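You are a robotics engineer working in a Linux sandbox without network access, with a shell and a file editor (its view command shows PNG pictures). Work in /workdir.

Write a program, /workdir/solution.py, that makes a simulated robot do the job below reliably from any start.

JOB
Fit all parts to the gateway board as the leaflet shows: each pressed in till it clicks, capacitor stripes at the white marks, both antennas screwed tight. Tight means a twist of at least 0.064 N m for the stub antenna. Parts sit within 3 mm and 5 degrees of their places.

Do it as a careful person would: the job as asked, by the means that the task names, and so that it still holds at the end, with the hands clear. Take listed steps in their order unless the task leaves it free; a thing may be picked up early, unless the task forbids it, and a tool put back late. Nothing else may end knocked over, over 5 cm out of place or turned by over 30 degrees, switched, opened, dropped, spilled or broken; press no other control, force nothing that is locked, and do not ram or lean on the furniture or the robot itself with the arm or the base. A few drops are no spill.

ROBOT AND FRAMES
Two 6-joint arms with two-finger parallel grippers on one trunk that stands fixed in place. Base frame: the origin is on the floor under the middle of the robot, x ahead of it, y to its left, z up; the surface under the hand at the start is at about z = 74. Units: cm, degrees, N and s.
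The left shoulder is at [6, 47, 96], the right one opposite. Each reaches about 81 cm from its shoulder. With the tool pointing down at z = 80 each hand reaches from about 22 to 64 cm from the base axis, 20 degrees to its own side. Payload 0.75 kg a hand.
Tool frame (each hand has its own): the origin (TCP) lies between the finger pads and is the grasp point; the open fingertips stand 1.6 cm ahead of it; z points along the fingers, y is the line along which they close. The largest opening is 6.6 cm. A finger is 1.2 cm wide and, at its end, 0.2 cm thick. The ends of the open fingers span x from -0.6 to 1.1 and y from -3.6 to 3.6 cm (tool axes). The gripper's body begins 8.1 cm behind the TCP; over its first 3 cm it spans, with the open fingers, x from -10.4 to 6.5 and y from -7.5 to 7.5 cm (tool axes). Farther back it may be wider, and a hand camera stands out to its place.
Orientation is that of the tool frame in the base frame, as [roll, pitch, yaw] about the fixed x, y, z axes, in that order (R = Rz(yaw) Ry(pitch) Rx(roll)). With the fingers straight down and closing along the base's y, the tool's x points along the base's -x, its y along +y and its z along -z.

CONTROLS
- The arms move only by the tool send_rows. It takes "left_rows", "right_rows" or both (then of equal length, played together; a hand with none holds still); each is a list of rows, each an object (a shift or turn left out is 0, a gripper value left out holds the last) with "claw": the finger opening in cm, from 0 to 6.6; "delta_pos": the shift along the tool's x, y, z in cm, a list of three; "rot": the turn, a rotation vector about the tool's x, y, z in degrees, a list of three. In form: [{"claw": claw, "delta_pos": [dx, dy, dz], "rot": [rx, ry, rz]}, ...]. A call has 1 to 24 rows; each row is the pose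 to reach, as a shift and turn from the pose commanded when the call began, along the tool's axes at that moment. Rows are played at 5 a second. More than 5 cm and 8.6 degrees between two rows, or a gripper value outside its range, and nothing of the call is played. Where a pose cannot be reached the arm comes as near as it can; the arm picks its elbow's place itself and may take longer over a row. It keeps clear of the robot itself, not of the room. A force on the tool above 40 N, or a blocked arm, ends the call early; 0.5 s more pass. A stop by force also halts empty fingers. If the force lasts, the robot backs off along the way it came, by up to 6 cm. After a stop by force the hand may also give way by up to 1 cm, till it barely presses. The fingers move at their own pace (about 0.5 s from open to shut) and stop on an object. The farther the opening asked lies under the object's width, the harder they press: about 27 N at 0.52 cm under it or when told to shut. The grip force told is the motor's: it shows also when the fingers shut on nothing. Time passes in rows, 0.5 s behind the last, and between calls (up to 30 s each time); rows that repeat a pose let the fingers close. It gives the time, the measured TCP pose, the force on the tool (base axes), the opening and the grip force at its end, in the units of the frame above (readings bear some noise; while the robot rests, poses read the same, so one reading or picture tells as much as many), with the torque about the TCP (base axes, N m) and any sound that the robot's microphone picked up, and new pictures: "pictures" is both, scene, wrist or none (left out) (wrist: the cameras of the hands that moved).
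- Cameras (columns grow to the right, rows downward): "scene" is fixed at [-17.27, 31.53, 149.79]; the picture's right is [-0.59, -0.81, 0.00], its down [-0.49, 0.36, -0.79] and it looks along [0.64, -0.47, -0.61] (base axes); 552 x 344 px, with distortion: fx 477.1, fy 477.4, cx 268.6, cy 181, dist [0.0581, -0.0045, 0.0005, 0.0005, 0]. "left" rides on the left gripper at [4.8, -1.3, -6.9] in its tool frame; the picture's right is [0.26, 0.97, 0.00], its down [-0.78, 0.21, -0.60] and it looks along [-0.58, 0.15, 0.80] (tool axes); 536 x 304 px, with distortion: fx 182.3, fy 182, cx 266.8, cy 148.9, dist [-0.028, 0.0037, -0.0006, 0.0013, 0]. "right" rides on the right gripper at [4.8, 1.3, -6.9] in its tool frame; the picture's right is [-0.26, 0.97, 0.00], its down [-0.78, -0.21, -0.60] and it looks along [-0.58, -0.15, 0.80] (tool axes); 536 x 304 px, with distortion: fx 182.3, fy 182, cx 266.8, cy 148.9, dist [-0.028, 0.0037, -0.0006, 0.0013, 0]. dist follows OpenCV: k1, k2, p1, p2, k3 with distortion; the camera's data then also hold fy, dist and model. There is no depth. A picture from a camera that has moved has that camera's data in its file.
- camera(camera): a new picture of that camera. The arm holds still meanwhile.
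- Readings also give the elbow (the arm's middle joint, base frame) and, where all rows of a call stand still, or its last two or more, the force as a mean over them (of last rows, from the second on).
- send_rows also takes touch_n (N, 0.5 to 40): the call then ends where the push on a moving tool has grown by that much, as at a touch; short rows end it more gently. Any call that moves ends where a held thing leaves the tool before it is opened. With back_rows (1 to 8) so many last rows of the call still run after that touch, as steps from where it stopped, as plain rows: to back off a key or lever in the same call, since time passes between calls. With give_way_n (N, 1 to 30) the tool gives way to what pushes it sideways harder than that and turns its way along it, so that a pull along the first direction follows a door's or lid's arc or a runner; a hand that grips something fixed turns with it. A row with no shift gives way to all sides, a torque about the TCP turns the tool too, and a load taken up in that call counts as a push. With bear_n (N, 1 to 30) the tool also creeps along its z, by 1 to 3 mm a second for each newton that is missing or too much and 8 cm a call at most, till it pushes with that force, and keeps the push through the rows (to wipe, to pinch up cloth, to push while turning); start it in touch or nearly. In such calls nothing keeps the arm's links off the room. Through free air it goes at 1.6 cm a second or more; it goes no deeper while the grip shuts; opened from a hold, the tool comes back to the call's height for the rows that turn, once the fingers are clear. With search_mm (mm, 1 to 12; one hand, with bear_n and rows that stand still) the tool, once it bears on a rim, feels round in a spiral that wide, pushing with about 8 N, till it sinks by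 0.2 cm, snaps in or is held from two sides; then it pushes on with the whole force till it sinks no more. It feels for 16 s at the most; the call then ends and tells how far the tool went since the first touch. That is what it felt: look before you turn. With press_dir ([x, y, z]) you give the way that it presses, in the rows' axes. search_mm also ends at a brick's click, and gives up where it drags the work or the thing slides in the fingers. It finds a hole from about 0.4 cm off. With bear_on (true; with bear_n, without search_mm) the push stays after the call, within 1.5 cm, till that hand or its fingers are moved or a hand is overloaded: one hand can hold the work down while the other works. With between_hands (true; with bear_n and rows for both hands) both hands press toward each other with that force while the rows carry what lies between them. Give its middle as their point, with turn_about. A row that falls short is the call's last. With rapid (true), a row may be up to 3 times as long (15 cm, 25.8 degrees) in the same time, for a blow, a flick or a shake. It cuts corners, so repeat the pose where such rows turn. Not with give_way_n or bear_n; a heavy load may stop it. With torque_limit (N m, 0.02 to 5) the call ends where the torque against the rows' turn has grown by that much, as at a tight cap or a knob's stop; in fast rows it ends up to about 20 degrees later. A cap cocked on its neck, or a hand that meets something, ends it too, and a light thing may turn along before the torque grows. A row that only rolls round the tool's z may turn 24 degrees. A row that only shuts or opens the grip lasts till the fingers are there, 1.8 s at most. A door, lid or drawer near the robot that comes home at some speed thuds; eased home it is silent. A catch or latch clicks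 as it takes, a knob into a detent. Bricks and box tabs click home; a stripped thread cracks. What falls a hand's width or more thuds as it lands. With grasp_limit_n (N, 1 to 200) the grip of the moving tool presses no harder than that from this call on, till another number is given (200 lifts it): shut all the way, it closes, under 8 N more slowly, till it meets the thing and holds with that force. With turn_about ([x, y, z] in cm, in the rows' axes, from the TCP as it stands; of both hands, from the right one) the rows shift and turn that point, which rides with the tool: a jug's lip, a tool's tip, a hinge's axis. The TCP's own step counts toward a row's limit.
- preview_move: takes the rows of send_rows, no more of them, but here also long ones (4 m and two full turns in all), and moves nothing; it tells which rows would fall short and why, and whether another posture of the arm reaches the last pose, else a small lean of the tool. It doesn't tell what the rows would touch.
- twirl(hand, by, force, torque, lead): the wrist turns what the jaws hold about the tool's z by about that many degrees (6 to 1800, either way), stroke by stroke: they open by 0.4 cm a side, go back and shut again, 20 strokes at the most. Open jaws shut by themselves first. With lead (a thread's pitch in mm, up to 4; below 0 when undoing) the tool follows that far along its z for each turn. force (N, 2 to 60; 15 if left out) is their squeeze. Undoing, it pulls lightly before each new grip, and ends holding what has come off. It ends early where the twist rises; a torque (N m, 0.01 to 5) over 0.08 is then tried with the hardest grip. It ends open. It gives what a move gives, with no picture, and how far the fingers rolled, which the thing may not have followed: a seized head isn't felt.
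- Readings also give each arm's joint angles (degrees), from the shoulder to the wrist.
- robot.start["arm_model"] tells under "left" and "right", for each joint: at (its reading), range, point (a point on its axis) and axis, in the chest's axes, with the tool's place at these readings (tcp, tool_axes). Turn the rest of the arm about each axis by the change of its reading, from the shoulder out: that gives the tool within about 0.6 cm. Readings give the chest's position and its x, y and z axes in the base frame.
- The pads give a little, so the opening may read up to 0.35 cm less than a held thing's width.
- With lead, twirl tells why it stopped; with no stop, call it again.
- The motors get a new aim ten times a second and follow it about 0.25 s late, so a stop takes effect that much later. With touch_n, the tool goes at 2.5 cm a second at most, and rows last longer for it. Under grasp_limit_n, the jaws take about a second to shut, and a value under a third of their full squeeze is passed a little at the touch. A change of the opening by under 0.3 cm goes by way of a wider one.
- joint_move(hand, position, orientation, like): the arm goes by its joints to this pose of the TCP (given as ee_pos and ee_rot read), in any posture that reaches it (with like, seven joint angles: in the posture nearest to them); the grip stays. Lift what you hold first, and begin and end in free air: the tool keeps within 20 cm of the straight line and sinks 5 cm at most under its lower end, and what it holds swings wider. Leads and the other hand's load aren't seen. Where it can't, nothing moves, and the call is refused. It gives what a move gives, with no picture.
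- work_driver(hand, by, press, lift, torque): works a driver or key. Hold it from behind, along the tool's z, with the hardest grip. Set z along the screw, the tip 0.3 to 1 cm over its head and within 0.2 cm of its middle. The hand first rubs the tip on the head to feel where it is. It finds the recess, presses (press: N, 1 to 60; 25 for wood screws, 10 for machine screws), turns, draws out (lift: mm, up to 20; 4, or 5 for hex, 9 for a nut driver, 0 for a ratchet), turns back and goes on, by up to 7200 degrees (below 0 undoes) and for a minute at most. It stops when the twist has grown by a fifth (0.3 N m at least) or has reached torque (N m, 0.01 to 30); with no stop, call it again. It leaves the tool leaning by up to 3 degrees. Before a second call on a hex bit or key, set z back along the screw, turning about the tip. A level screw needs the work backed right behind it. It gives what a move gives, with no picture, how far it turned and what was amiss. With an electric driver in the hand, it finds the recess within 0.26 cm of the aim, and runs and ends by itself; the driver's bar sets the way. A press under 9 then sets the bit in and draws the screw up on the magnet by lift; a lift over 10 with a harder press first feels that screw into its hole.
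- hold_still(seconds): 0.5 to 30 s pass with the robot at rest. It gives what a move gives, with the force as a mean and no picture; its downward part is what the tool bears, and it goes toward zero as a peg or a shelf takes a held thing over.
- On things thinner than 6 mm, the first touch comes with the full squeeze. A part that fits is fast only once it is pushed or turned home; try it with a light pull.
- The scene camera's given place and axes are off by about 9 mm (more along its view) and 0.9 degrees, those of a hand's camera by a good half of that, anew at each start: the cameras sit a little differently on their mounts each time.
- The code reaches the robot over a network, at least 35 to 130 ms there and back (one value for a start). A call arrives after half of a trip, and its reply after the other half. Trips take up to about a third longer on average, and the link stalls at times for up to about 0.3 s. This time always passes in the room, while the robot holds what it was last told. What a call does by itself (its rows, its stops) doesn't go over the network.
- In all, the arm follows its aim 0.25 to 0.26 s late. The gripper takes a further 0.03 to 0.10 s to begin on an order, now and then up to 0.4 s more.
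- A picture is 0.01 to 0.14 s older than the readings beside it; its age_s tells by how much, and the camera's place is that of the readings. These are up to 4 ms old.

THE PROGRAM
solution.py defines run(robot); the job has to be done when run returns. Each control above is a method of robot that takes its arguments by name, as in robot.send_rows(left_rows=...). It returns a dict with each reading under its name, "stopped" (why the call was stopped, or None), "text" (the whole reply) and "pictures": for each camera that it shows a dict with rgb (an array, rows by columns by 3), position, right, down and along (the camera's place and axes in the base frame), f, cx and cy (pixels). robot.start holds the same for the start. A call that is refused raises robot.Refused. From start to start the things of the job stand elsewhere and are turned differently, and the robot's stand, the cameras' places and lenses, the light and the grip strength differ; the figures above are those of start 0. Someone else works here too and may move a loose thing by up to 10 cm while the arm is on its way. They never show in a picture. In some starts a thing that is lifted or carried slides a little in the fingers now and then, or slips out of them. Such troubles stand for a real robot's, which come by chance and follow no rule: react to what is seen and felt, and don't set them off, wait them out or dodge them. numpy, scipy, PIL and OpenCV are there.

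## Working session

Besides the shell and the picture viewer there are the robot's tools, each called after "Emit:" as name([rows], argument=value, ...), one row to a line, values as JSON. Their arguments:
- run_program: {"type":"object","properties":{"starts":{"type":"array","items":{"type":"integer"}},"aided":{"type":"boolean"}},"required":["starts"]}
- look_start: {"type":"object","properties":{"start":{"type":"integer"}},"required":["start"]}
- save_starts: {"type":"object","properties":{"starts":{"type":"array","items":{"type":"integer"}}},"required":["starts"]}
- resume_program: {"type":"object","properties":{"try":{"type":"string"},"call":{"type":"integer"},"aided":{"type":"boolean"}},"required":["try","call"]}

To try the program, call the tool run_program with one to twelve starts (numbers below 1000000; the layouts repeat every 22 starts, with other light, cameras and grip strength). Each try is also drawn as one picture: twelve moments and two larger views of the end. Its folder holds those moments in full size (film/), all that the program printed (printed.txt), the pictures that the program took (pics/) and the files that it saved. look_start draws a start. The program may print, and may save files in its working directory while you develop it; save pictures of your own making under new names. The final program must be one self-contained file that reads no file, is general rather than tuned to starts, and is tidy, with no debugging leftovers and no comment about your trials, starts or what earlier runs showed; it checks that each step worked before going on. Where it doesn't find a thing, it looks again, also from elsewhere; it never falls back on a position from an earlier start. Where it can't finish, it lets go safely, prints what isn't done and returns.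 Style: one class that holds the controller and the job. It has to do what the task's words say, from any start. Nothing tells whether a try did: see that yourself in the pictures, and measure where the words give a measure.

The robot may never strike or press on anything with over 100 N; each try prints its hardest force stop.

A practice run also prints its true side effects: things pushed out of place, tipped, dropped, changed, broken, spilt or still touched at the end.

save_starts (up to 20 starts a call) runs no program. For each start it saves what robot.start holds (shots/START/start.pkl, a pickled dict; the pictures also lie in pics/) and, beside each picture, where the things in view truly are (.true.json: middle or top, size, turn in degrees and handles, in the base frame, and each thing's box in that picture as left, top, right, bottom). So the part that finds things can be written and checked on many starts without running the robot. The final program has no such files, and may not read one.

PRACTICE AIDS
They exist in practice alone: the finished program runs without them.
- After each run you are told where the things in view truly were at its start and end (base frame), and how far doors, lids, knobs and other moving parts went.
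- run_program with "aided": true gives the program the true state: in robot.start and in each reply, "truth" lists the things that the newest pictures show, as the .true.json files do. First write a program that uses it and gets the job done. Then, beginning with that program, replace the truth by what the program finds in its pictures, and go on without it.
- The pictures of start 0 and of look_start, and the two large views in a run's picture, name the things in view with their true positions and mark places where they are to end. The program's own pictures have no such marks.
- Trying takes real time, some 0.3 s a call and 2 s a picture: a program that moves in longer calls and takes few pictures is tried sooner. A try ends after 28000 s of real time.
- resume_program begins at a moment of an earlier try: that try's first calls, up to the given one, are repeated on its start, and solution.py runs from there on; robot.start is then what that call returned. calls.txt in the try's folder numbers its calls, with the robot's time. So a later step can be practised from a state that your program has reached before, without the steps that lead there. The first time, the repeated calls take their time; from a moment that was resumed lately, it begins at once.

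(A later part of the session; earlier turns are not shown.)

```bash
cd /workdir; ls; wc -l src/*.py; cat build.sh; cat src/b_model.py src/b_parts.py
```

```text
__pycache__
build.sh
dev
mont.py
pics
runs
shots
solution.py
src
src_v1
start0
up.py
v
   182 src/a_geo.py
   277 src/b_model.py
   171 src/b_parts.py
   203 src/c_see.py
   327 src/d_fit.py
    73 src/e_plan.py
   270 src/m_motion.py
   173 src/n_calibrate.py
   102 src/o_find.py
    87 src/p_plan.py
   153 src/q_handle.py
    24 src/r_screw.py
    87 src/s_job.py
  2129 total
#!/bin/bash
# build.sh [dev scripts...]: with scripts, a development build; without, the final program
cd /workdir
if [ $# -gt 0 ]; then cat src/[a-y]_*.py dev/dbg.py "$@" > solution.py; else cat src/[a-z]_*.py > solution.py; fi
python -m py_compile solution.py && wc -l solution.py
# ---------------------------------------------------------------- convex solids

def solid(vertices, material=None):
    """A convex body: its corners, face planes and edges with the two faces that meet there."""
    vertices = np.asarray(vertices, float)
    hull = ConvexHull(vertices)
    same = np.abs(hull.equations[:, None] - hull.equations).max(2) < 1e-6
    first, face = np.unique(same.argmax(1), return_inverse=True)
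    edges = [(*np.delete(corners, k), face[i], face[j])
             for i, corners in enumerate(hull.simplices)
             for k, j in enumerate(hull.neighbors[i]) if face[i] < face[j]]
    edges = np.array(edges)
    return Record(vertices=vertices[hull.vertices], planes=hull.equations[first], lines=vertices[edges[:, :2]],
                  sides=edges[:, 2:], triangles=vertices[hull.simplices], material=material)


def block(x, y, z, material=None):
    """A box; a single number stands for a length centred on zero."""
    x, y, z = ((-s / 2, s / 2) if np.isscalar(s) else s for s in (x, y, z))
    return solid([(a, b, c) for a in x for b in y for c in z], material)


def rod(diameter, z, material=None, at=(0, 0), sides=20):
    """An upright cylinder, or a cone if two diameters are given."""
    a = np.arange(sides) * 2 * np.pi / sides
    return solid([(at[0] + d / 2 * np.cos(t), at[1] + d / 2 * np.sin(t), h)
                  for d, h in zip(np.broadcast_to(diameter, 2), z) for t in a], material)


def entry(body, origin, rays):
    """After how many ray lengths each ray enters the body; infinite where it misses."""
    slope = rays @ body.planes[:, :3].T
    height = body.planes[:, :3] @ origin + body.planes[:, 3]
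    reach = -height / np.where(np.abs(slope) < 1e-9, 1e-9, slope)
    inward = slope < -1e-9
    enter = np.where(inward, reach, 0).max(-1)
    return np.where(enter < np.where(inward, np.inf, reach).min(-1), enter, np.inf)


def nearest_entry(bodies, origin, rays):
    """As entry, for the first of several bodies, each given with its pose."""
    nearest = np.full(rays.shape[:-1], np.inf)
    for body, place in bodies:
        back = inverse(place)
        nearest = np.minimum(nearest, entry(body, apply(back, origin), rays @ back[:3, :3].T))
    return nearest


def outline(body, eye):
    """Which of the body's edges form its outline as seen from this point."""
    facing = body.planes[:, :3] @ eye + body.planes[:, 3] > 0
    return facing[body.sides[:, 0]] != facing[body.sides[:, 1]]


# ---------------------------------------------------------------- the robot

UPPER_ARM, FOREARM, HAND_LENGTH = 30.587, 30.0, 19.975
SHOULDER = {"left": np.array([6.0, 47.0, 96.0]), "right": np.array([6.0, -47.0, 96.0])}
TOOL_AXES = np.array([[0, 0, 1.0], [0, 1, 0], [-1, 0, 0]])
JOINT_LOW = np.array([-170, -165, 14, -168, -98, -168])
JOINT_HIGH = np.array([170, -8, 155, 168, 120, 168])
JOINT_ZERO = np.array([0, 78.78, 11.2, 0, 0, 0])
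JOINT_SIGN = {"left": np.array([-1, 1, 1, -1, 1, -1]), "right": np.ones(6)}
MIRROR = np.diag([1.0, -1.0, 1.0])
CAMERA_AXES = turn([-25.68, -33.365, 100.8])
MOUNT = {"right": pose([4.8, 1.27, -6.95], CAMERA_AXES),
         "left": pose([4.8, -1.27, -6.95], MIRROR @ CAMERA_AXES @ np.diag([-1.0, 1, 1]))}
JOINT_STIFFNESS = np.array([200, 230, 200, 100, 110, 30])  # N m per radian
JOINT_LEVERS = np.array([1, 1, 1, 0.3, 0.4, 0.2])  # roughly, cm at the tool per degree
OPEN = 6.6
PARKED = np.array([0.0, -100.0, 115.0, 0.0, 75.0, 0.0])
TUCKING = np.array([0, 1, 1, 0, 0, 0])
TABLE_HEIGHT = 74.0
# How uncertain an arm is at the start: joint offsets, shift and turn of its base and of its camera.
CALIBRATION_SPREAD = (0.1, 0.4, 0.4, 3.0, 2.0, 3.0, 0.5, 0.5, 0.3, 0.35, 0.35, 0.8) + (0.55,) * 3 + (0.45,) * 3
# How far each joint trails its command: constant, by the weight it bears, by its direction of travel.
LAG_PRIOR = np.array([[0, 0, -0.2], [-0.1, 1.35, -0.7], [-0.2, 0.8, -0.4], [0, 0.3, -0.12], [0, 0.15, -0.1], [0, 0, -0.3]])

# The finger on the tool's +y side, with y counted from its gripping face.
FINGER_EDGES = np.array([[[0.85, 0.236, 1.48], [1.499, 1.634, -1.76]],
                         [[-2.411, 0.632, -4.75], [-0.253, 0.033, 1.17]],
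                         [[0.055, 0.0, 1.52], [0.686, 0.01, 1.55]]])
FINGER_SHAPE = (
    [(-0.1, 0, 1.55), (0.8, 0, 1.58), (0.84, 0.2, 1.58), (-0.1, 0.2, 1.55)]
    + [(x, y, -3.5) for x in (-1.96, 1.85) for y in (0.5, 2.39)],
    [(x, y, z) for x, z in ((1.85, -3.5), (2.7, -4.7), (2.95, -5.5), (2.7, -6.3), (1.8, -8.1), (-2.2, -8.1),
                            (-2.96, -6.3), (-1.96, -3.5)) for y in (0.15 - z / 10, 2.6)])
FINGERS = [(solid(np.array(shape) * [1, side, 1]), side) for side in (1, -1) for shape in FINGER_SHAPE]
BRACKET = solid([(x, y, z) for x, z in ((-2, -11.5), (-6.3, -11.5), (-10.4, -9.6), (-11.3, -12), (-2, -14))
                 for y in (-2.3, 2.3)])
RAIL = block(4.4, 15.0, (-11.5, -8.1))
PLINTH = block((-20, 18.5), 160, (0, 85))
# Where in the tool's frame the hand camera has a free sight, between the open fingers.
SIGHT = {"right": unit(np.array([-0.42, -0.11, 1])), "left": unit(np.array([-0.42, 0.11, 1]))}
# Tool orientations to choose from: a lean in any direction, and any spin about the tool's own axis.
ATTITUDES = np.array([about(EZ, heading) @ about(EY, lean) @ about(EZ, spin - heading) @ DOWN
                      for lean in (0, 12, 24, 36, 48) for heading in range(0, 360 if lean else 1, 30)
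                      for spin in range(0, 360, 30)])


def skin(body, spacing):
    """Points spread over a body's surface, its corners among them."""
    points = [body.vertices, along_lines(body.lines, spacing / 2)[0]]
    for a, b, c in body.triangles:
        n = int(2 * max(np.linalg.norm(b - a), np.linalg.norm(c - a)) / spacing) + 1
        s, t = np.mgrid[0:n + 1, 0:n + 1].reshape(2, -1) / n
        points.append((a + np.outer(s, b - a) + np.outer(t, c - a))[s + t <= 1])
    points = np.concatenate(points)
    first = np.unique(np.floor(points / spacing), axis=0, return_index=True)[1]
    return points[np.union1d(first, np.arange(len(body.vertices)))]


def finger_skin():
    fine = skin(FINGERS[0][0], 0.35)
    coarse = np.r_[skin(FINGERS[0][0], 0.8), skin(FINGERS[1][0], 1.3)]
    return np.r_[fine[fine[:, 2] > 0], coarse[coarse[:, 2] <= 0]]


FINGER_SKIN = finger_skin()
BODY_SKIN = np.r_[skin(BRACKET, 1.8), skin(RAIL, 1.8)]
CAMERA_SKIN = skin(block(1.8, 1.8, (-1.9, 0)), 1.0)


def hand_skin(mount, width):
    """Points on the hand in the tool's frame, and the room that each should keep beyond the fingertips' own."""
    finger = FINGER_SKIN + width / 2 * EY
    points = np.r_[finger, finger @ MIRROR, BODY_SKIN, apply(mount, CAMERA_SKIN)]
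    return points, np.clip(0.07 * (0.5 - points[:, 2]), 0, 0.6)


def placed(body, place):
    """A body at a pose, as an obstacle: its face planes and its bounding box."""
    normals, corners = body.planes[:, :3] @ place[:3, :3].T, apply(place, body.vertices)
    return Record(normals=normals.astype(np.float32), low=corners.min(0), high=corners.max(0),
                  heights=(body.planes[:, 3] - normals @ place[:3, 3]).astype(np.float32), body=body, place=place)


def clearance(tools, points, margins, obstacles, limit=2.0):
    """For each tool pose, the least distance (up to the limit) of the points from the table and the obstacles."""
    tools = tools.astype(np.float32)
    spots = tools[:, :3, :3] @ points.T.astype(np.float32) + tools[:, :3, 3:]
    room = np.minimum((spots[:, 2] - TABLE_HEIGHT - margins).min(1), limit)
    reach = limit + margins.max()
    low, high = spots.min(2) - reach, spots.max(2) + reach
    for obstacle in obstacles:
        close = np.nonzero((low < obstacle.high).all(1) & (high > obstacle.low).all(1))[0]
        if len(close):
            mine = spots[close]
            near = ((mine > (obstacle.low - reach).astype(np.float32)[:, None])
                    & (mine < (obstacle.high + reach).astype(np.float32)[:, None])).all(1)
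            owner, index = np.nonzero(near)
            distance = (obstacle.normals @ mine[owner, :, index].T + obstacle.heights[:, None]).max(0)
            np.minimum.at(room, close[owner], distance - margins[index])
    return room


def forward(hand, q):
    """The tool's pose at these joint angles."""
    upper = about(EZ, q[..., 0]) @ about(EY, q[..., 1])
    fore = upper @ about(EY, q[..., 2])
    wrist = fore @ about(EX, q[..., 3]) @ about(EY, q[..., 4]) @ about(EX, q[..., 5])
    tip = SHOULDER[hand] + UPPER_ARM * upper[..., 0] + FOREARM * fore[..., 0] + HAND_LENGTH * wrist[..., 0]
    return pose(tip, wrist @ TOOL_AXES)


def base_pose(hand, step):
    """The transform that shifts a whole arm and turns it about its shoulder."""
    return nudged(pose(SHOULDER[hand]), step) @ pose(-SHOULDER[hand])


def wrapped(degrees):
    return (degrees + 180) % 360 - 180


def postures(hand, tool):
    """The two sets of joint angles (wrist bent down, wrist bent up) for a tool pose; NaN beyond reach."""
    wrist = tool[..., :3, 3] - HAND_LENGTH * tool[..., :3, 2] - SHOULDER[hand]
    cosine = ((wrist ** 2).sum(-1) - UPPER_ARM ** 2 - FOREARM ** 2) / (2 * UPPER_ARM * FOREARM)
    elbow = np.arccos(np.where(np.abs(cosine) <= 1, cosine, np.nan))
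    lift = (-np.arctan2(wrist[..., 2], np.hypot(wrist[..., 0], wrist[..., 1]))
            - np.arctan2(FOREARM * np.sin(elbow), UPPER_ARM + FOREARM * cosine))
    swing = np.arctan2(wrist[..., 1], wrist[..., 0])
    fore = about(EZ, np.degrees(swing)) @ about(EY, np.degrees(lift + elbow))
    m = np.swapaxes(fore, -1, -2) @ tool[..., :3, :3] @ TOOL_AXES.T
    q = np.degrees(np.stack([swing, lift, elbow, np.arctan2(m[..., 1, 0], -m[..., 2, 0]),
                             np.arccos(np.clip(m[..., 0, 0], -1, 1)), np.arctan2(m[..., 0, 1], m[..., 0, 2])], -1))
    return np.stack([q, wrapped(q * [1, 1, 1, 1, -1, 1] + [0, 0, 0, 180, 0, 180])], -2)


def joints_near(hand, tool, like):
    """The joint angles for a tool pose that continue the given ones."""
    both = like + wrapped(postures(hand, tool) - like)
    return both[np.argmin(np.abs(both - like).sum(1))]


def joint_room(q):
    """How many degrees the joints keep from their ends and from a straight wrist; negative if unusable."""
    room = np.minimum(np.minimum(q - JOINT_LOW, JOINT_HIGH - q).min(-1), np.abs(q[..., 4]) - 10)
    return np.nan_to_num(room, nan=-90)


def lag_terms(q, direction):
    """Per joint: 1, a measure of the weight's lever on it, and its direction of travel."""
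    lift, slope = np.radians([q[1], q[1] + q[2]])
    hand = forward("right", q * [0, 1, 1, 1, 1, 1])[:3, 2]
    fore = np.cos(slope) + 0.3 * hand[0]
    roll = np.radians(q[3])
    lever = [0, 0.65 * np.cos(lift) + 0.55 * fore, fore, -hand[1] * np.cos(slope),
             hand[0] * np.cos(roll) + hand[1] * np.sin(roll) * np.sin(slope), 0]
    return np.stack([np.ones(6), lever, direction], 1)


def fingers_at(tool, width):
    return [(body, tool @ pose(side * width / 2 * EY)) for body, side in FINGERS]


# ---------------------------------------------------------------- the station
# Its frame: origin in the middle of the board's surface, x away from the robot, y to the left.

TABLE_LEVEL, TRAY_LEVEL = -2.6, -2.12
BOARD = block(17.0, 28.0, (-0.16, 0))
CARRIER = [block(18.4, 29.4, (TABLE_LEVEL, -0.02)), block(19.0, 32.0, (TABLE_LEVEL, -2.0))]
TRAYS = [block((-7.62, 10.62), y, (TABLE_LEVEL, TRAY_LEVEL)) for y in ((18.1, 44.9), (-44.9, -18.1))]
# The trays' pockets: middle, extent in x and y, height.
POCKETS = [block((x - a / 2, x + a / 2), (y - b / 2, y + b / 2), (TRAY_LEVEL, TRAY_LEVEL + h)) for x, y, a, b, h in (
    (7.5, -21.3, 2.4, 1.0, 0.75), (7.5, -28.1, 2.2, 1.1, 0.65), (1.5, -21.3, 1.6, 3.0, 1.0),
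    (1.5, -34.9, 1.75, 4.5, 1.0), (1.5, -41.7, 1.1, 3.75, 0.85), (-4.5, -21.3, 2.2, 1.1, 0.65),
    (-4.5, -41.7, 2.5, 1.9, 0.85), (7.5, 28.1, 1.75, 3.8, 1.0), (1.5, 28.1, 1.1, 3.75, 0.85),
    (1.5, 21.3, 2.5, 1.9, 0.85), (-4.5, 28.1, 2.4, 1.0, 0.75), (-4.5, 41.7, 2.5, 1.9, 0.85))]
WALLS = [block((46, 60), 200, (TABLE_LEVEL, 90)), block(200, (-80, -64), (TABLE_LEVEL, 90))]
# The leaflet's easel, in a frame at the middle of its foot.
LEAFLET = solid([(x, y, z) for x, z in ((0, 0), (15.4, 25.2), (22, 0)) for y in (-21.05, 21.05)])
LEAFLET_MARGIN = solid([(x, y, z) for x, z in ((-0.3, 0), (15, 25.2), (23, 0)) for y in (-22.5, 22.5)])
# Printed frames round the sockets: x from, x to, y from, y to.
PRINTED_FRAMES = (
    (5.256, 6.631, 11.203, 12.593), (4.226, 7.243, 4.048, 7.869), (4.317, 7.133, -0.625, 2.212),
    (4.411, 7.040, -7.672, -2.636), (5.229, 6.607, -12.594, -11.190), (-1.719, 1.739, 10.570, 13.063),
    (-1.720, 1.738, 7.194, 9.685), (-1.374, 1.377, 1.494, 6.052), (-1.376, 1.374, -3.870, 0.686),
    (-1.086, 1.075, -8.625, -4.854), (-1.085, 1.072, -13.191, -9.401), (-6.796, -4.625, 10.096, 12.946),
    (-6.801, -4.624, 5.646, 9.262), (-6.795, -4.625, 0.511, 4.864), (-6.696, -4.338, -2.183, -0.990),
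    (-6.698, -4.349, -4.736, -3.568), (-6.851, -4.198, -7.935, -5.941), (-6.850, -4.201, -10.496, -8.518),
    (-6.853, -4.197, -13.079, -11.090))
# Sockets: middle, extent in x and y, height.
SOCKETS = {
    "SH1": ((5.75, 5.97), (2.45, 3.2), 0.6), "SH2": ((5.75, 0.79), (2.27, 2.27), 0.6),
    "SH3": ((5.75, -5.16), (2.06, 4.41), 0.6), "U1": ((0, 3.8), (0.6, 4.0), 1.0), "U2": ((0, -1.6), (0.6, 4.0), 1.0),
    "F1": ((-5.57, -1.6), (2.15, 0.8), 0.85), "F2": ((-5.57, -4.2), (2.15, 0.8), 0.85),
    "J1": ((-5.79, 11.6), (1.32, 2.57), 1.0), "J2": ((-5.79, 7.5), (1.32, 3.34), 1.0),
    "J3": ((-5.79, 2.7), (1.32, 4.1), 1.0), "K1": ((-5.57, -7.0), (2.35, 1.55), 1.0),
    "K2": ((-5.57, -9.6), (2.35, 1.55), 1.0), "K3": ((-5.57, -12.2), (2.35, 1.55), 1.0),
    "C1": ((0, 11.9), (1.4, 0.4), 0.05), "C2": ((0, 8.5), (1.4, 0.4), 0.05),
    "M1": ((0, -6.8), (0.85, 3.5), 0.9), "M2": ((0, -11.37), (0.85, 3.5), 0.9),
    "ANT1": ((5.93, 11.9), (1.0, 1.0), 1.2), "ANT2": ((5.93, -11.9), (1.0, 1.0), 1.2)}
FIXTURES = [block((x - a / 2, x + a / 2), (y - b / 2, y + b / 2), (0, h)) for (x, y), (a, b), h in SOCKETS.values()]


def frame_lines(x0, x1, y0, y1):
    corners = np.array([(x0, y0, 0), (x1, y0, 0), (x1, y1, 0), (x0, y1, 0)])
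    return np.stack([corners, np.roll(corners, -1, 0)], 1)


PRINT_POINTS = along_lines(np.concatenate([frame_lines(*f) for f in PRINTED_FRAMES]), 0.4)
RIM_POINTS = along_lines(frame_lines(-8.5, 8.5, -14, 14), 0.6)


def grid(xs, ys, z):
    return np.array([(x, y, z) for x in xs for y in ys], float)


def tray_rims(eye):
    """Points on the trays' top edges that stand out against the mat from this point, and their directions."""
    lines = []
    for tray in TRAYS:
        (x0, y0, _), (x1, y1, _) = tray.vertices.min(0), tray.vertices.max(0)
        side_seen = np.array([eye[1] < y0, eye[0] > x1, eye[1] > y1, eye[0] < x0])
        lines.append(frame_lines(x0, x1, y0, y1)[~side_seen] + TRAY_LEVEL * EZ)
    return along_lines(np.concatenate(lines), 1.0)


# ---------------------------------------------------------------- the parts
# Each part's frame has the station's axes when the part is seated, and its origin at the part's lowest end.

# Clouds of each material's colours in (warmth, tint, lightness): the middle, and the spread's triangular root.
COLOURS = (
    ("mat", (-22, -1, 53), (3.6, 0.4, 2.3, -8.1, -0.3, 16.2)),
    ("mat", (-23, -1, 89), (2.9, 0.0, 1.5, 2.2, -1.6, 15.7)),
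    ("mat", (-18, -2, 126), (3.9, 0.0, 1.2, 9.4, -1.4, 10.1)),
    ("tray", (21, 17, 45), (6.9, 2.9, 2.7, -1.7, 5.5, 23.1)),
    ("tray", (19, 16, 92), (3.6, 0.8, 1.8, -8.5, -6.1, 15.0)),
    ("tray", (11, 10, 134), (4.2, 2.4, 1.9, -8.8, -4.7, 9.5)),
    ("orange", (57, 6, 54), (15.1, -2.4, 3.8, 2.9, -4.1, 20.6)),
    ("orange", (58, -8, 108), (20.2, -4.0, 5.6, -15.5, -8.3, 8.8)),
    ("red", (65, 41, 53), (15.1, 6.4, 2.9, 4.5, -12.9, 21.6)),
    ("blue", (-60, -4, 82), (10.7, 1.0, 4.5, 14.8, -23.7, 13.5)),
    ("navy", (-41, 12, 58), (10.7, 0.5, 3.9, 1.3, -6.4, 28.9)),
    ("green", (-10, -34, 39), (7.2, -0.7, 8.4, -2.5, -15.4, 24.5)),
    ("green", (-3, -32, 108), (4.2, 2.9, 10.7, 5.2, 13.6, 13.0)),
    ("white", (2, 1, 111), (3.0, 0.1, 1.4, -1.7, 0.5, 14.0)),
    ("white", (2, 0, 142), (2.7, 0.3, 1.2, -1.1, -1.8, 12.2)),
    ("black", (-2, 3, -1), (6.1, 1.5, 2.2, -0.3, 5.6, 27.8)),
    ("gold", (32, -11, 73), (11.6, -2.3, 2.9, -3.8, -10.6, 38.8)),
    ("purple", (-12, 38, 58), (8.0, 0.0, 11.0, 0.0, 0.0, 30.0)))
MAT_COLOUR = np.array([0.85, 1.0, 1.12])
PLAIN = list(dict.fromkeys(name for name, _, _ in COLOURS))
# How much a colour speaks for a material, where that is not the usual: for its own colour and against all others.
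LIKENESS = {
    "white": dict(navy=-1), "black": dict(green=-0.6), "green": dict(black=-0.2, gold=0.3), "purple": dict(navy=0.3),
    "navy": dict(blue=0.3, black=0, purple=0.3, white=-0.5), "blue": dict(navy=0.3, white=0), "red": dict(white=0, orange=0),
    "orange": dict(gold=0.3, red=0.3, white=-0.2), "gold": dict(white=0.2, black=0.1, green=0.3, orange=0, mat=-0.4, tray=-0.4),
    "pale": dict(white=1, mat=-0.3, tray=-0.3, navy=-1), "mirror": dict(white=0.2, mat=0, tray=0, navy=-0.7),
    "disc": dict(white=0.8, mat=0.2, tray=0.2, gold=0.5, black=0.2, navy=-1), "fin": dict(black=1, mat=-0.4, tray=-0.4),
    "shade": dict(black=0.4, gold=0.3, orange=0.1, mat=-0.1, tray=-0.1), "print": dict(white=1, black=0.5),
    "hole": dict(green=0.8, gold=1.2, black=1.5), "screw": dict(green=0.8, white=1.5, gold=1, black=1, mat=0.5, tray=0.5),
    "pin": dict(white=1, mat=0, tray=0, navy=0, black=0, green=0)}
MATERIALS = list(dict.fromkeys(PLAIN + list(LIKENESS)))
EVIDENCE = np.array([[LIKENESS.get(material, {}).get(seen, 1 if seen == material else -1 if k < 2 else -0.4)
                      for material in MATERIALS] + [0] for k, seen in enumerate(PLAIN)], np.float32)
# Details that show as small dark (-1) or bright (1) spots, and how much that counts.
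SPOTS = {"print": (-1, 1.0), "hole": (-1, 0.7), "screw": (1, 0.7), "pin": (1, 3.0)}


def even_directions(count):
    height, around = 1 - (2 * np.arange(count) + 1) / count, np.arange(count) * np.pi * (3 - np.sqrt(5))
    return np.c_[np.sqrt(1 - height ** 2)[:, None] * np.c_[np.cos(around), np.sin(around)], height]


DIRECTIONS = even_directions(150)


def first_piece(pieces, origin, rays):
    """The number of the piece that each ray meets first (-1 for none), and after how many ray lengths."""
    depths = np.array([entry(piece, origin, rays) for piece in pieces])
    return np.where(np.isfinite(depths.min(0)), depths.argmin(0), -1), depths.min(0)


def surface_samples(pieces, count):
    """Points over the pieces, with the area that each stands for and the directions it is seen from."""
    rng = np.random.default_rng(0)
    sides = [np.cross(*(piece.triangles[:, i] - piece.triangles[:, 0] for i in (1, 2))) / 2 for piece in pieces]
    areas = [np.linalg.norm(side, axis=1) for side in sides]
    shares = np.array([area.sum() ** 0.75 for area in areas])
    points, normals, materials = [], [], []
    for piece, area, n in zip(pieces, areas, np.ceil(count * shares / shares.sum()).astype(int)):
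        corners = piece.triangles[np.searchsorted(np.cumsum(area), (np.arange(n) + 0.5) / n * area.sum())]
        s, t = np.sqrt((np.arange(n) * 0.7549 + rng.random()) % 1), (np.arange(n) * 0.5698 + rng.random()) % 1
        spots = (np.c_[1 - s, s * (1 - t), s * t][..., None] * corners).sum(1)
        face = (spots @ piece.planes[:, :3].T + piece.planes[:, 3]).argmax(1)
        points.append(spots)
        normals.append(piece.planes[face, :3] * area.sum() / max(n, 1))
        materials += [MATERIALS.index(piece.material)] * n
    points, normals = np.concatenate(points), np.concatenate(normals)
    seen = np.array([first_piece(pieces, 100 * d, points - 100 * d)[1] > 0.9999 for d in DIRECTIONS])
    facing = DIRECTIONS @ unit(normals).T > 0
    kept = (seen & facing).any(0)
    palette, layers = np.unique(np.array(materials)[kept], return_inverse=True)
    return Record(points=points[kept], normals=normals[kept], palette=palette, layers=layers, seen=(seen | ~facing)[:, kept])


def edge_samples(pieces):
    """Points along the pieces' edges, with their directions, the normals of the two faces and the piece's number."""
    rows = []
    for number, piece in enumerate(pieces):
        if np.sort(np.ptp(piece.vertices, axis=0))[1] > 0.2:
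            for line, sides in zip(piece.lines, piece.sides):
                if np.linalg.norm(line[1] - line[0]) > 0.14:
                    rows += [(*found, piece.planes[sides, :3], number) for found in zip(*along_lines([line], 0.25))]
    return Record(**dict(zip(("points", "directions", "normals", "pieces"), map(np.array, zip(*rows)))))


def resting(corners, middle, up):
    """The pose in which a body lies on a level floor with this direction up and its middle over the origin."""
    up = unit(np.array(up, float))
    axis = unit(np.cross(up, EZ)) if abs(up[2]) < 1 else EX
    return pose(-((corners - middle) @ up).min() * EZ, about(axis, slant(-up))) @ pose(-middle)


def model(name, sockets, colour, pieces, bulk, symmetry, ups, seat, cylinder=False):
    """A kind of part: its visible pieces, the plain bodies that enclose it and how often it repeats in a turn."""
    corners = np.concatenate([piece.vertices for piece in pieces])
    return Record(name=name, sockets=sockets, colour=colour, pieces=pieces, bulk=bulk, hull=solid(corners),
                  rests=np.array([resting(corners, bulk[0].vertices.mean(0), up) for up in ups]),
                  height=corners[:, 2].max(), area=np.sort(np.ptp(bulk[0].vertices, axis=0))[::2].prod(),
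                  symmetry=about(EZ, np.arange(0, 360, 360 // symmetry)),
                  materials=np.array([MATERIALS.index(piece.material) for piece in pieces] + [-1]),
                  samples=surface_samples(pieces, 260), edges=edge_samples(pieces), seat=np.array(seat),
                  cylinder=cylinder, grasps=None)


def shield_can(name, socket, x, y):
    pieces = [block(x - 0.02, y - 0.02, (0, 1.19), "mirror"), block(x - 0.02, y - 0.02, (1.19, 1.2), "white")]
    return model(name, [socket], "white", pieces, [block(x, y, (0, 1.2))], 4 if x == y else 2, [EZ, -EZ], (0, 0, 0))


def heat_sink():
    fins = [block(2.58, y, (0.22, 2.0), "black") for y in ((-1.22, -1.12), (1.12, 1.22))] + [block(2.5, 2.24, (0.22, 1.96), "fin")]
    return model("heat sink", ["U1", "U2"], "black", [block(2.58, 4.37, (0, 0.22), "black")] + fins,
                 [block(2.6, 2.46, (0, 2.0)), block(2.6, 4.4, (0, 0.25))], 2, [EZ, EX, -EZ], (0, 0, 0.07))


def fuse(colour, socket):
    pieces = [block(1.78, 0.38, (0.65, 1.72), colour), block(1.88, 0.48, (1.72, 1.88), colour)]
    pieces += [block(x, 0.06, (0, 0.65), "pale") for x in ((-0.72, -0.2), (0.2, 0.72))]
    return model(colour + " fuse", [socket], colour, pieces, [block(1.85, 0.5, (0.65, 1.9)), block(1.44, 0.08, (0, 0.65))], 2, [(0, 1, 0.055)], (0, 0, 0.2))


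def terminal_plug(ways, socket):
    bulk = [block((-0.66, 0.69), 0.762 * ways - 0.03, (0.9, 2.49), "green"), block((-0.25, 0.65), 0.762 * ways - 0.2, (0, 0.9), "green")]
    pieces = list(bulk)
    for y in 0.762 * (np.arange(ways) - (ways - 1) / 2):
        pieces += [block((-0.67, -0.66), (y - 0.22, y + 0.22), (1.28, 1.8), "hole"),
                   rod(0.45, (2.49, 2.5), "screw", (0.1, y), 8)]
    return model("%d-way plug" % ways, [socket], "green", pieces, bulk, 1, [EZ, EX, -EX, EY, -EY, -EZ], (-0.1, 0, 0.1))


def relay():
    pieces = [block(2.3, 1.5, (1.08, 3.35), "orange"), block(2.24, 1.44, (0.82, 1.08), "shade")]
    pieces += [block(x, (y - 0.03, y + 0.03), (0, 0.8), "shade") for x in ((-0.85, -0.3), (0.3, 0.85)) for y in (-0.4, 0.4)]
    return model("relay", ["K1", "K2", "K3"], "orange", pieces, [block(2.4, 1.6, (0.8, 3.4)), block(1.7, 0.88, (0, 0.8))], 2, [EZ, EX, EY, -EZ], (0, 0, 0.2))


def capacitor():
    arc = np.radians(np.linspace(-25, 25, 4))
    stripe = solid([(-1.115 * np.cos(a), 1.115 * np.sin(a), z) for a in arc for z in (0.55, 3.61)], "pale")
    pieces = [rod(2.2, (0.55, 3.6), "navy"), stripe, rod(1.7, (3.6, 3.61), "disc")]
    pieces += [rod(0.15, (0, 0.55), "pin", (x, 0), 5) for x in (-0.5, 0.5)]
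    return model("capacitor", ["C1", "C2"], "navy", pieces, [rod(2.2, (0.55, 3.6)), block(1.15, 0.15, (0, 0.55))], 1,
                 [*about(EZ, np.arange(0, 360, 30)) @ EX, -EZ], (0, 0, -0.5), True)


def radio_card(colour, socket, key):
    pieces = [block(1.1, 3.37, (0.7, 3.49), "white"), block(0.95, 3.1, (3.49, 3.5), colour)]
    pieces += [block(0.16, y, (0, 0.7), "gold") for y in ((-1.4, key - 0.25), (key + 0.25, 1.4))]
    pieces += [block((-0.56, -0.55), 1.9, (1.35, 2.0), "print"), block((-0.56, -0.55), 2.3, (2.35, 2.8), "print")]
    return model(colour + " radio card", [socket], "white", pieces, [block(1.16, 3.4, (0.7, 3.5)), block(0.16, 2.8, (0, 0.7))], 1, [-EX, EX, EY, -EY, -EZ], (0, 0, 0.2))


def antenna():
    pieces = [rod((1.15, 1.0), (1.0, 5.7), "black", sides=12), rod(1.4, (0, 1.0), "black", sides=12)]
    bulk = [rod(1.13, (1.3, 3.3), sides=12), pieces[1], rod(1.13, (1.0, 5.8), sides=12)]
    return model("antenna", ["ANT1", "ANT2"], "black", pieces, bulk, 12, [EZ, (1, 0, 0.05)], (0, 0, 0.5), True)


# The leaflet's steps, in order.
STEPS = ([shield_can("medium can", "SH1", 2.9, 3.7), shield_can("small can", "SH2", 2.7, 2.7),
          shield_can("long can", "SH3", 2.5, 4.9)], [heat_sink()], [fuse("red", "F1"), fuse("blue", "F2")],
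         [terminal_plug(3, "J1"), terminal_plug(4, "J2"), terminal_plug(5, "J3")], [relay()], [capacitor()],
         [radio_card("orange", "M1", 0.5), radio_card("purple", "M2", -0.5)], [antenna()])
MODELS = [kind for step in STEPS for kind in step]
```

```bash
cd /workdir; cat src/m_motion.py
```

```text
# ---------------------------------------------------------------- the controller and the job

class GatewayAssembler:
    """Drives both arms, keeps a calibrated picture of the bench and fits the parts one by one."""

    def __init__(self, robot):
        self.robot = robot
        self.rng = np.random.default_rng(0)
        self.arms = {hand: Record(command=None, in_step=False, claw=OPEN, offsets=np.zeros(6), base=np.eye(4),
                                  mount=MOUNT[hand], mount_fits=[], board_fits=[], lag_data=[], lag=LAG_PRIOR.copy(),
                                  masks={}, held=None, mat_colours=[])
                     for hand in HANDS}
        self.station = self.leaflet = None
        self.parts, self.sounds, self.vacated, self.setbacks = [], [], [], []
        self.calibration = np.zeros(36)
        self.take(robot.start)
        for arm in self.arms.values():
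            arm.command = arm.reading

    # ------------------------------------------------------------ readings and motion

    def take(self, reply):
        """Notes the readings of a reply."""
        self.reply = reply
        heard = " ".join(line for line in reply.get("text", "").splitlines() if line.startswith("heard"))
        self.sounds += re.findall("snap|pop|thud|crack", heard)
        for hand, arm in self.arms.items():
            axes = Rotation.from_euler("xyz", reply[hand + "_ee_rot"], degrees=True).as_matrix()
            arm.reading = pose(reply[hand + "_ee_pos"], axes)
            coarse = np.delete(reply[hand + "_joint angles"], 2) * JOINT_SIGN[hand] - JOINT_ZERO
            exact = joints_near(hand, arm.reading, coarse)
            arm.q = exact if np.abs(exact - coarse).max() < 1.5 else coarse
            arm.width = reply[hand + "_grip_width"]
            arm.force = np.array(reply.get(hand + "_mean force") or reply[hand + "_wrist_force"], float)
        return reply

    def moved(self, hand, reply, command):
        """Notes the outcome of a move; one that was stopped or that lost the held part is trouble."""
        arm = self.arms[hand]
        self.take(reply)
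        arm.command = command
        if reply["stopped"]:
            arm.command, arm.in_step = forward(hand, self.aim_for(hand, arm.q, 0)), False
        if arm.held and arm.width < max(arm.held.gripped - 0.45, arm.held.gripped / 2):
            self.place_of(arm.held)
            self.forget(arm.held)
            arm.held = None
            raise Trouble("the %s hand lost its part" % hand)
        if reply["stopped"]:
            raise Trouble("the %s arm was stopped: %s" % (hand, reply["stopped"]))

    def tool_at(self, hand, q):
        arm = self.arms[hand]
        return arm.base @ forward(hand, q + arm.offsets)

    def tool(self, hand):
        """Where the tool truly is."""
        return self.tool_at(hand, self.arms[hand].q)

    def joints_for(self, hand, tool, like):
        """The joint readings at which the tool truly has this pose."""
        arm = self.arms[hand]
        return joints_near(hand, inverse(arm.base) @ tool, like + arm.offsets) - arm.offsets

    def aim_for(self, hand, q, travel):
        """The joint command that comes to rest at q after this travel, against weight and friction."""
        return q - (self.arms[hand].lag * lag_terms(q, np.clip(np.ones(6) * travel / 0.15, -1, 1))).sum(1)

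    def learn_lag(self, hand, aim, travel):
        """Refits the model of how far each joint trails its command."""
        arm = self.arms[hand]
        arm.lag_data = arm.lag_data[-80:] + [(lag_terms(arm.q, np.sign(travel)), arm.q - aim, np.abs(travel) > 1)]
        terms, lags, moved = (np.array(column) for column in zip(*arm.lag_data))
        for j in range(6):
            use = moved[:, j] & (np.abs(lags[:, j] - terms[:, j] @ LAG_PRIOR[j]) < 1.5)
            a, b = terms[use, j], lags[use, j]
            arm.lag[j] = np.linalg.solve(a.T @ a + 0.7 * np.eye(3), a.T @ b + 0.7 * LAG_PRIOR[j])

    def send(self, hand, commands, claw=None, look=False):
        """Plays commanded poses as rows, with more between where the steps are long; with look, gives the view at the end."""
        arm = self.arms[hand]
        if claw is not None:
            arm.claw = float(np.clip(claw, 0, OPEN))
        poses = [arm.command]
        for command in commands:
            start, step = poses[-1], difference(command, poses[-1])
            count = int(max(np.linalg.norm(step[:3]) / 4.8, np.linalg.norm(step[3:]) / 8.4)) + 1
            poses += [nudged(start, step * i / count) for i in range(1, count)] + [command]
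        batches = np.array_split(poses[1:], (len(poses) + 22) // 24)
        for batch in batches:
            rows = [{"claw": arm.claw, "delta_pos": step[:3, 3].tolist(), "rot": turn_vector(step[:3, :3]).tolist()}
                    for step in inverse(arm.command) @ batch]
            pictures = "wrist" if look and batch is batches[-1] else "none"
            self.moved(hand, self.robot.send_rows(**{hand + "_rows": rows}, pictures=pictures), batch[-1])
        return self.view_of(hand) if look else None

    def follow(self, hand, path, free=True, push=0, **options):
        """Moves through joint readings and eases into the last, commanding each so that the arm would rest on it."""
        arm = self.arms[hand]
        last = path[-1] - [arm.q, *path][-2]
        size = np.abs(last * JOINT_LEVERS).max()
        path = [*path[:-1], *(path[-1] - last * left / size for left in (1.4, 0.3) if size > 1.6 * left), path[-1]]
        aims, travel = [], np.zeros(6)
        for before, q in zip([arm.q, *path], path):
            travel = np.where(travel * (q - before) > 0, travel, 0) + q - before
            aims.append(self.aim_for(hand, q, travel))
        view = self.send(hand, forward(hand, np.array(aims) + push), **options)
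        if free and arm.in_step:
            self.learn_lag(hand, aims[-1], travel)
        return view

    def straight_path(self, hand, q, goal, stride):
        """Joint readings along a straight line from q to a true pose, or None if the arm cannot follow it."""
        start = self.tool_at(hand, q)
        step = difference(goal, start)
        count = int(np.ceil(max(np.linalg.norm(step[:3]) / stride, np.linalg.norm(step[3:]) / 5.5, 0.01)))
        path = [q]
        for i in range(1, count + 1):
            path.append(self.joints_for(hand, nudged(start, step * i / count), path[-1]))
        path = np.array(path)
        if np.isnan(path).any() or np.abs(np.diff(path, axis=0)).max() > 20 or joint_room(path[1:]).min() < -5:
            return None
        return path[1:]

    def slopes(self, hand, inner):
        """How a frame that rides on the tool shifts and turns for a degree of each joint."""
        q = self.arms[hand].q
        return difference(self.tool_at(hand, q + 0.01 * np.eye(6)) @ inner, self.tool_at(hand, q) @ inner).T * 100

    def small_change(self, hand, goal, inner, level=False):
        """The joint changes that take a frame on the tool to a goal; the wrist stands in for large joints that would barely move."""
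        arm = self.arms[hand]
        change = self.joints_for(hand, goal @ inverse(inner), arm.q) - arm.q
        if np.isnan(change).any():
            raise Trouble("the %s hand cannot reach its goal" % hand)
        still = np.abs(change) < np.array([0.25, 0.1, 0.3, 0, 0, 0]) * (1 + 4 * level)
        slopes = self.slopes(hand, inner) * np.array([1, 1, 0.05 if level else 0.4, 0.02, 0.02, 0.02])[:, None]
        change[~still] += np.linalg.lstsq(slopes[:, ~still], slopes[:, still] @ change[still], rcond=None)[0]
        return np.where(still, 0, change)

    def creep(self, hand, goal, inner, level=False, **options):
        """A short, exact move of a frame that rides on the tool."""
        change = self.small_change(hand, goal, inner, level)
        count = int(np.linalg.norm((goal - self.tool(hand) @ inner)[:3, 3]) / 0.8) + 1
        return self.follow(hand, self.arms[hand].q + np.outer(np.arange(1, count + 1) / count, change), False, **options)

    def line_up(self, hand, goal, inner, tolerance):
        """Brings a frame that rides on the tool over its goal, at the height that it has."""
        for attempt in range(4):
            error = (goal - self.tool(hand) @ inner)[:3, 3]
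            if np.linalg.norm(error[:2]) < tolerance * (1 + attempt / 2):
                break
            self.creep(hand, shifted(goal, -error[2] * EZ), inner, level=np.linalg.norm(error[:2]) < 0.35)

    def wind_up(self, hand, inner, force):
        """By how much each joint's command must lead for a frame on the tool to push with this force."""
        return np.degrees(np.degrees(force @ self.slopes(hand, inner)[:3]) / 100 / JOINT_STIFFNESS)

    def bear(self, hand, inner, force, shifts=((0, 0, 0),)):
        """Presses with a frame that rides on the tool, while the wrist shifts it sideways from where it is."""
        arm, slopes, push = self.arms[hand], self.slopes(hand, inner), self.wind_up(hand, inner, force)
        sideways = np.linalg.pinv(slopes[:, 3:] * np.array([1, 1, 0.05, 0.02, 0.02, 0.05])[:, None])[:, :3]
        path = arm.q + np.c_[np.zeros((len(shifts), 3)), np.array(shifts) @ sideways.T]
        steps = np.diff(path, axis=0, prepend=[arm.q])
        aims = np.array([self.aim_for(hand, q, np.r_[push[:3], step[3:]]) for q, step in zip(path, steps)]) + push
        self.send(hand, forward(hand, np.r_[[(joints_near(hand, arm.command, arm.q) + aims[0]) / 2], aims]))

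    def swing(self, hand, q):
        """Goes by the joints to these joint readings."""
        arm = self.arms[hand]
        travel = q - arm.q
        aim = self.aim_for(hand, q, travel)
        command = forward(hand, aim)
        angles = Rotation.from_matrix(command[:3, :3]).as_euler("xyz", degrees=True)
        like = np.insert((aim + JOINT_ZERO) * JOINT_SIGN[hand], 2, 0.0)
        self.moved(hand, self.robot.joint_move(hand=hand, position=command[:3, 3].tolist(), orientation=angles.tolist(),
                                               like=like.tolist()), command)
        arm.in_step = True
        self.learn_lag(hand, aim, travel)

    def obstacles(self, without=None):
        """Everything that the hands must keep clear of."""
        things = [placed(PLINTH, np.eye(4)), placed(LEAFLET, self.leaflet)]
        things += [placed(body, self.station) for body in CARRIER + TRAYS + POCKETS + FIXTURES + WALLS]
        return things + [placed(body, part.place) for part in self.parts if part is not without and part.state != "held"
                         for body in part.kind.bulk]

    def hand_points(self, hand, width=None):
        """Points on a hand and on what it holds, and the room that each should keep."""
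        arm = self.arms[hand]
        points, margins = hand_skin(arm.mount, arm.width if width is None else width)
        load = apply(arm.held.in_hand, skin(arm.held.kind.hull, 0.8)) if arm.held else np.zeros((0, 3))
        return np.r_[points, load], np.r_[margins, np.zeros(len(load))]

    def posture(self, hand, tools):
        """The joint readings best suited for true tool poses, and the room that they leave the joints."""
        arm = self.arms[hand]
        both = postures(hand, inverse(arm.base) @ tools) - arm.offsets
        room = joint_room(both)
        merit = np.where(room < 0, -999, np.minimum(room, 15) - 0.1 * np.abs(np.nan_to_num(both[..., 3])))
        best = merit.argmax(-1)[..., None]
        return np.take_along_axis(both, best[..., None], -2)[..., 0, :], np.take_along_axis(room, best, -1)[..., 0]

    def rise(self, hand, q, height, stride=3.0):
        """Joint readings on the way up from q until the tool is at this height: straight, or by the shoulder."""
        tool = self.tool_at(hand, q)
        climb = height - tool[2, 3]
        if climb < 0.05:
            return np.array([q])
        path = self.straight_path(hand, q, shifted(tool, climb * way_in(tool) / way_in(tool)[2]), stride)
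        if path is None:
            lever = np.linalg.norm((tool[:3, 3] - SHOULDER[hand])[:2])
            path = q - np.outer(np.linspace(0, np.degrees(climb / lever), int(climb / 3) + 2)[1:], np.eye(6)[1])
        return np.r_[[q], path]

    def find_way(self, hand, q):
        """Joint readings up from the present ones, across, and down to q, as low and direct as the obstacles allow."""
        arm = self.arms[hand]
        points, obstacles = self.hand_points(hand), self.obstacles()
        best = (0.3, None)
        for tuck, height in itertools.product((0, 0.5, 1), (0, 8, 11, 14, 17, 20, 24, 28, 34)):
            up, down = (self.rise(hand, end, TABLE_HEIGHT + height) for end in (arm.q, q))
            corners = [up[-1], *(end[-1] + tuck * TUCKING * (PARKED - end[-1]) for end in (up, down) if tuck), down[-1]]
            across = np.concatenate([np.linspace(a, b, int(np.abs(b - a).max() / 3) + 2) for a, b in zip(corners, corners[1:])])
            tools = self.tool_at(hand, across)
            wanted = np.minimum(1 + np.minimum(*(np.abs(across - across[i]).max(1) for i in (0, -1))) / 8, 2.5)
            if clearance(tools[::4], *points, obstacles, 1.0).min() > best[0]:
                room = (clearance(tools, *points, obstacles, 2.5) / wanted).min()
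                best = max(best, (room, (up[1:], corners, down[-2::-1])), key=lambda way: way[0])
                if room >= 1:
                    break
        if best[1] is None:
            raise Trouble("no free way for the %s hand" % hand)
        return best[1]

    def travel(self, hand, q, onward=(), **options):
        """Goes to joint readings, and then on along a path."""
        arm = self.arms[hand]
        path, corners, down = (list(piece) for piece in self.find_way(hand, q))
        for a, b in zip(corners, corners[1:]):
            if a[4] * b[4] < 0 or not arm.in_step:
                if path:
                    self.follow(hand, path)
                path = []
                try:
                    self.swing(hand, b)
                    continue
                except self.robot.Refused:
                    if a[4] * b[4] < 0:
                        self.swing(hand, np.r_[a[:3], b[3:]])
                        a = arm.q
            steps = np.abs(difference(*(forward(hand, np.linspace(a, b, 21))[s] for s in (np.s_[1:], np.s_[:-1]))))
            count = 20 * max(np.linalg.norm(steps[:, :3], axis=1).max() / 4.2, np.linalg.norm(steps[:, 3:], axis=1).max() / 7.8)
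            path += list(np.linspace(a, b, int(count) + 2)[1:])
        return self.follow(hand, path + down + list(onward) or [q], **options)

    def park(self, hand):
        """Takes an arm out of the other one's way."""
        if np.abs(self.arms[hand].q - PARKED).max() > 3:
            self.travel(hand, PARKED)

    def use(self, hand):
        self.park(HANDS[hand == "left"])

    def rest(self, hand, claw=None, **options):
        """Leaves the arm at ease where it is; the fingers may get another opening."""
        return self.send(hand, [forward(hand, self.aim_for(hand, self.arms[hand].q, 0))], claw, **options)
```

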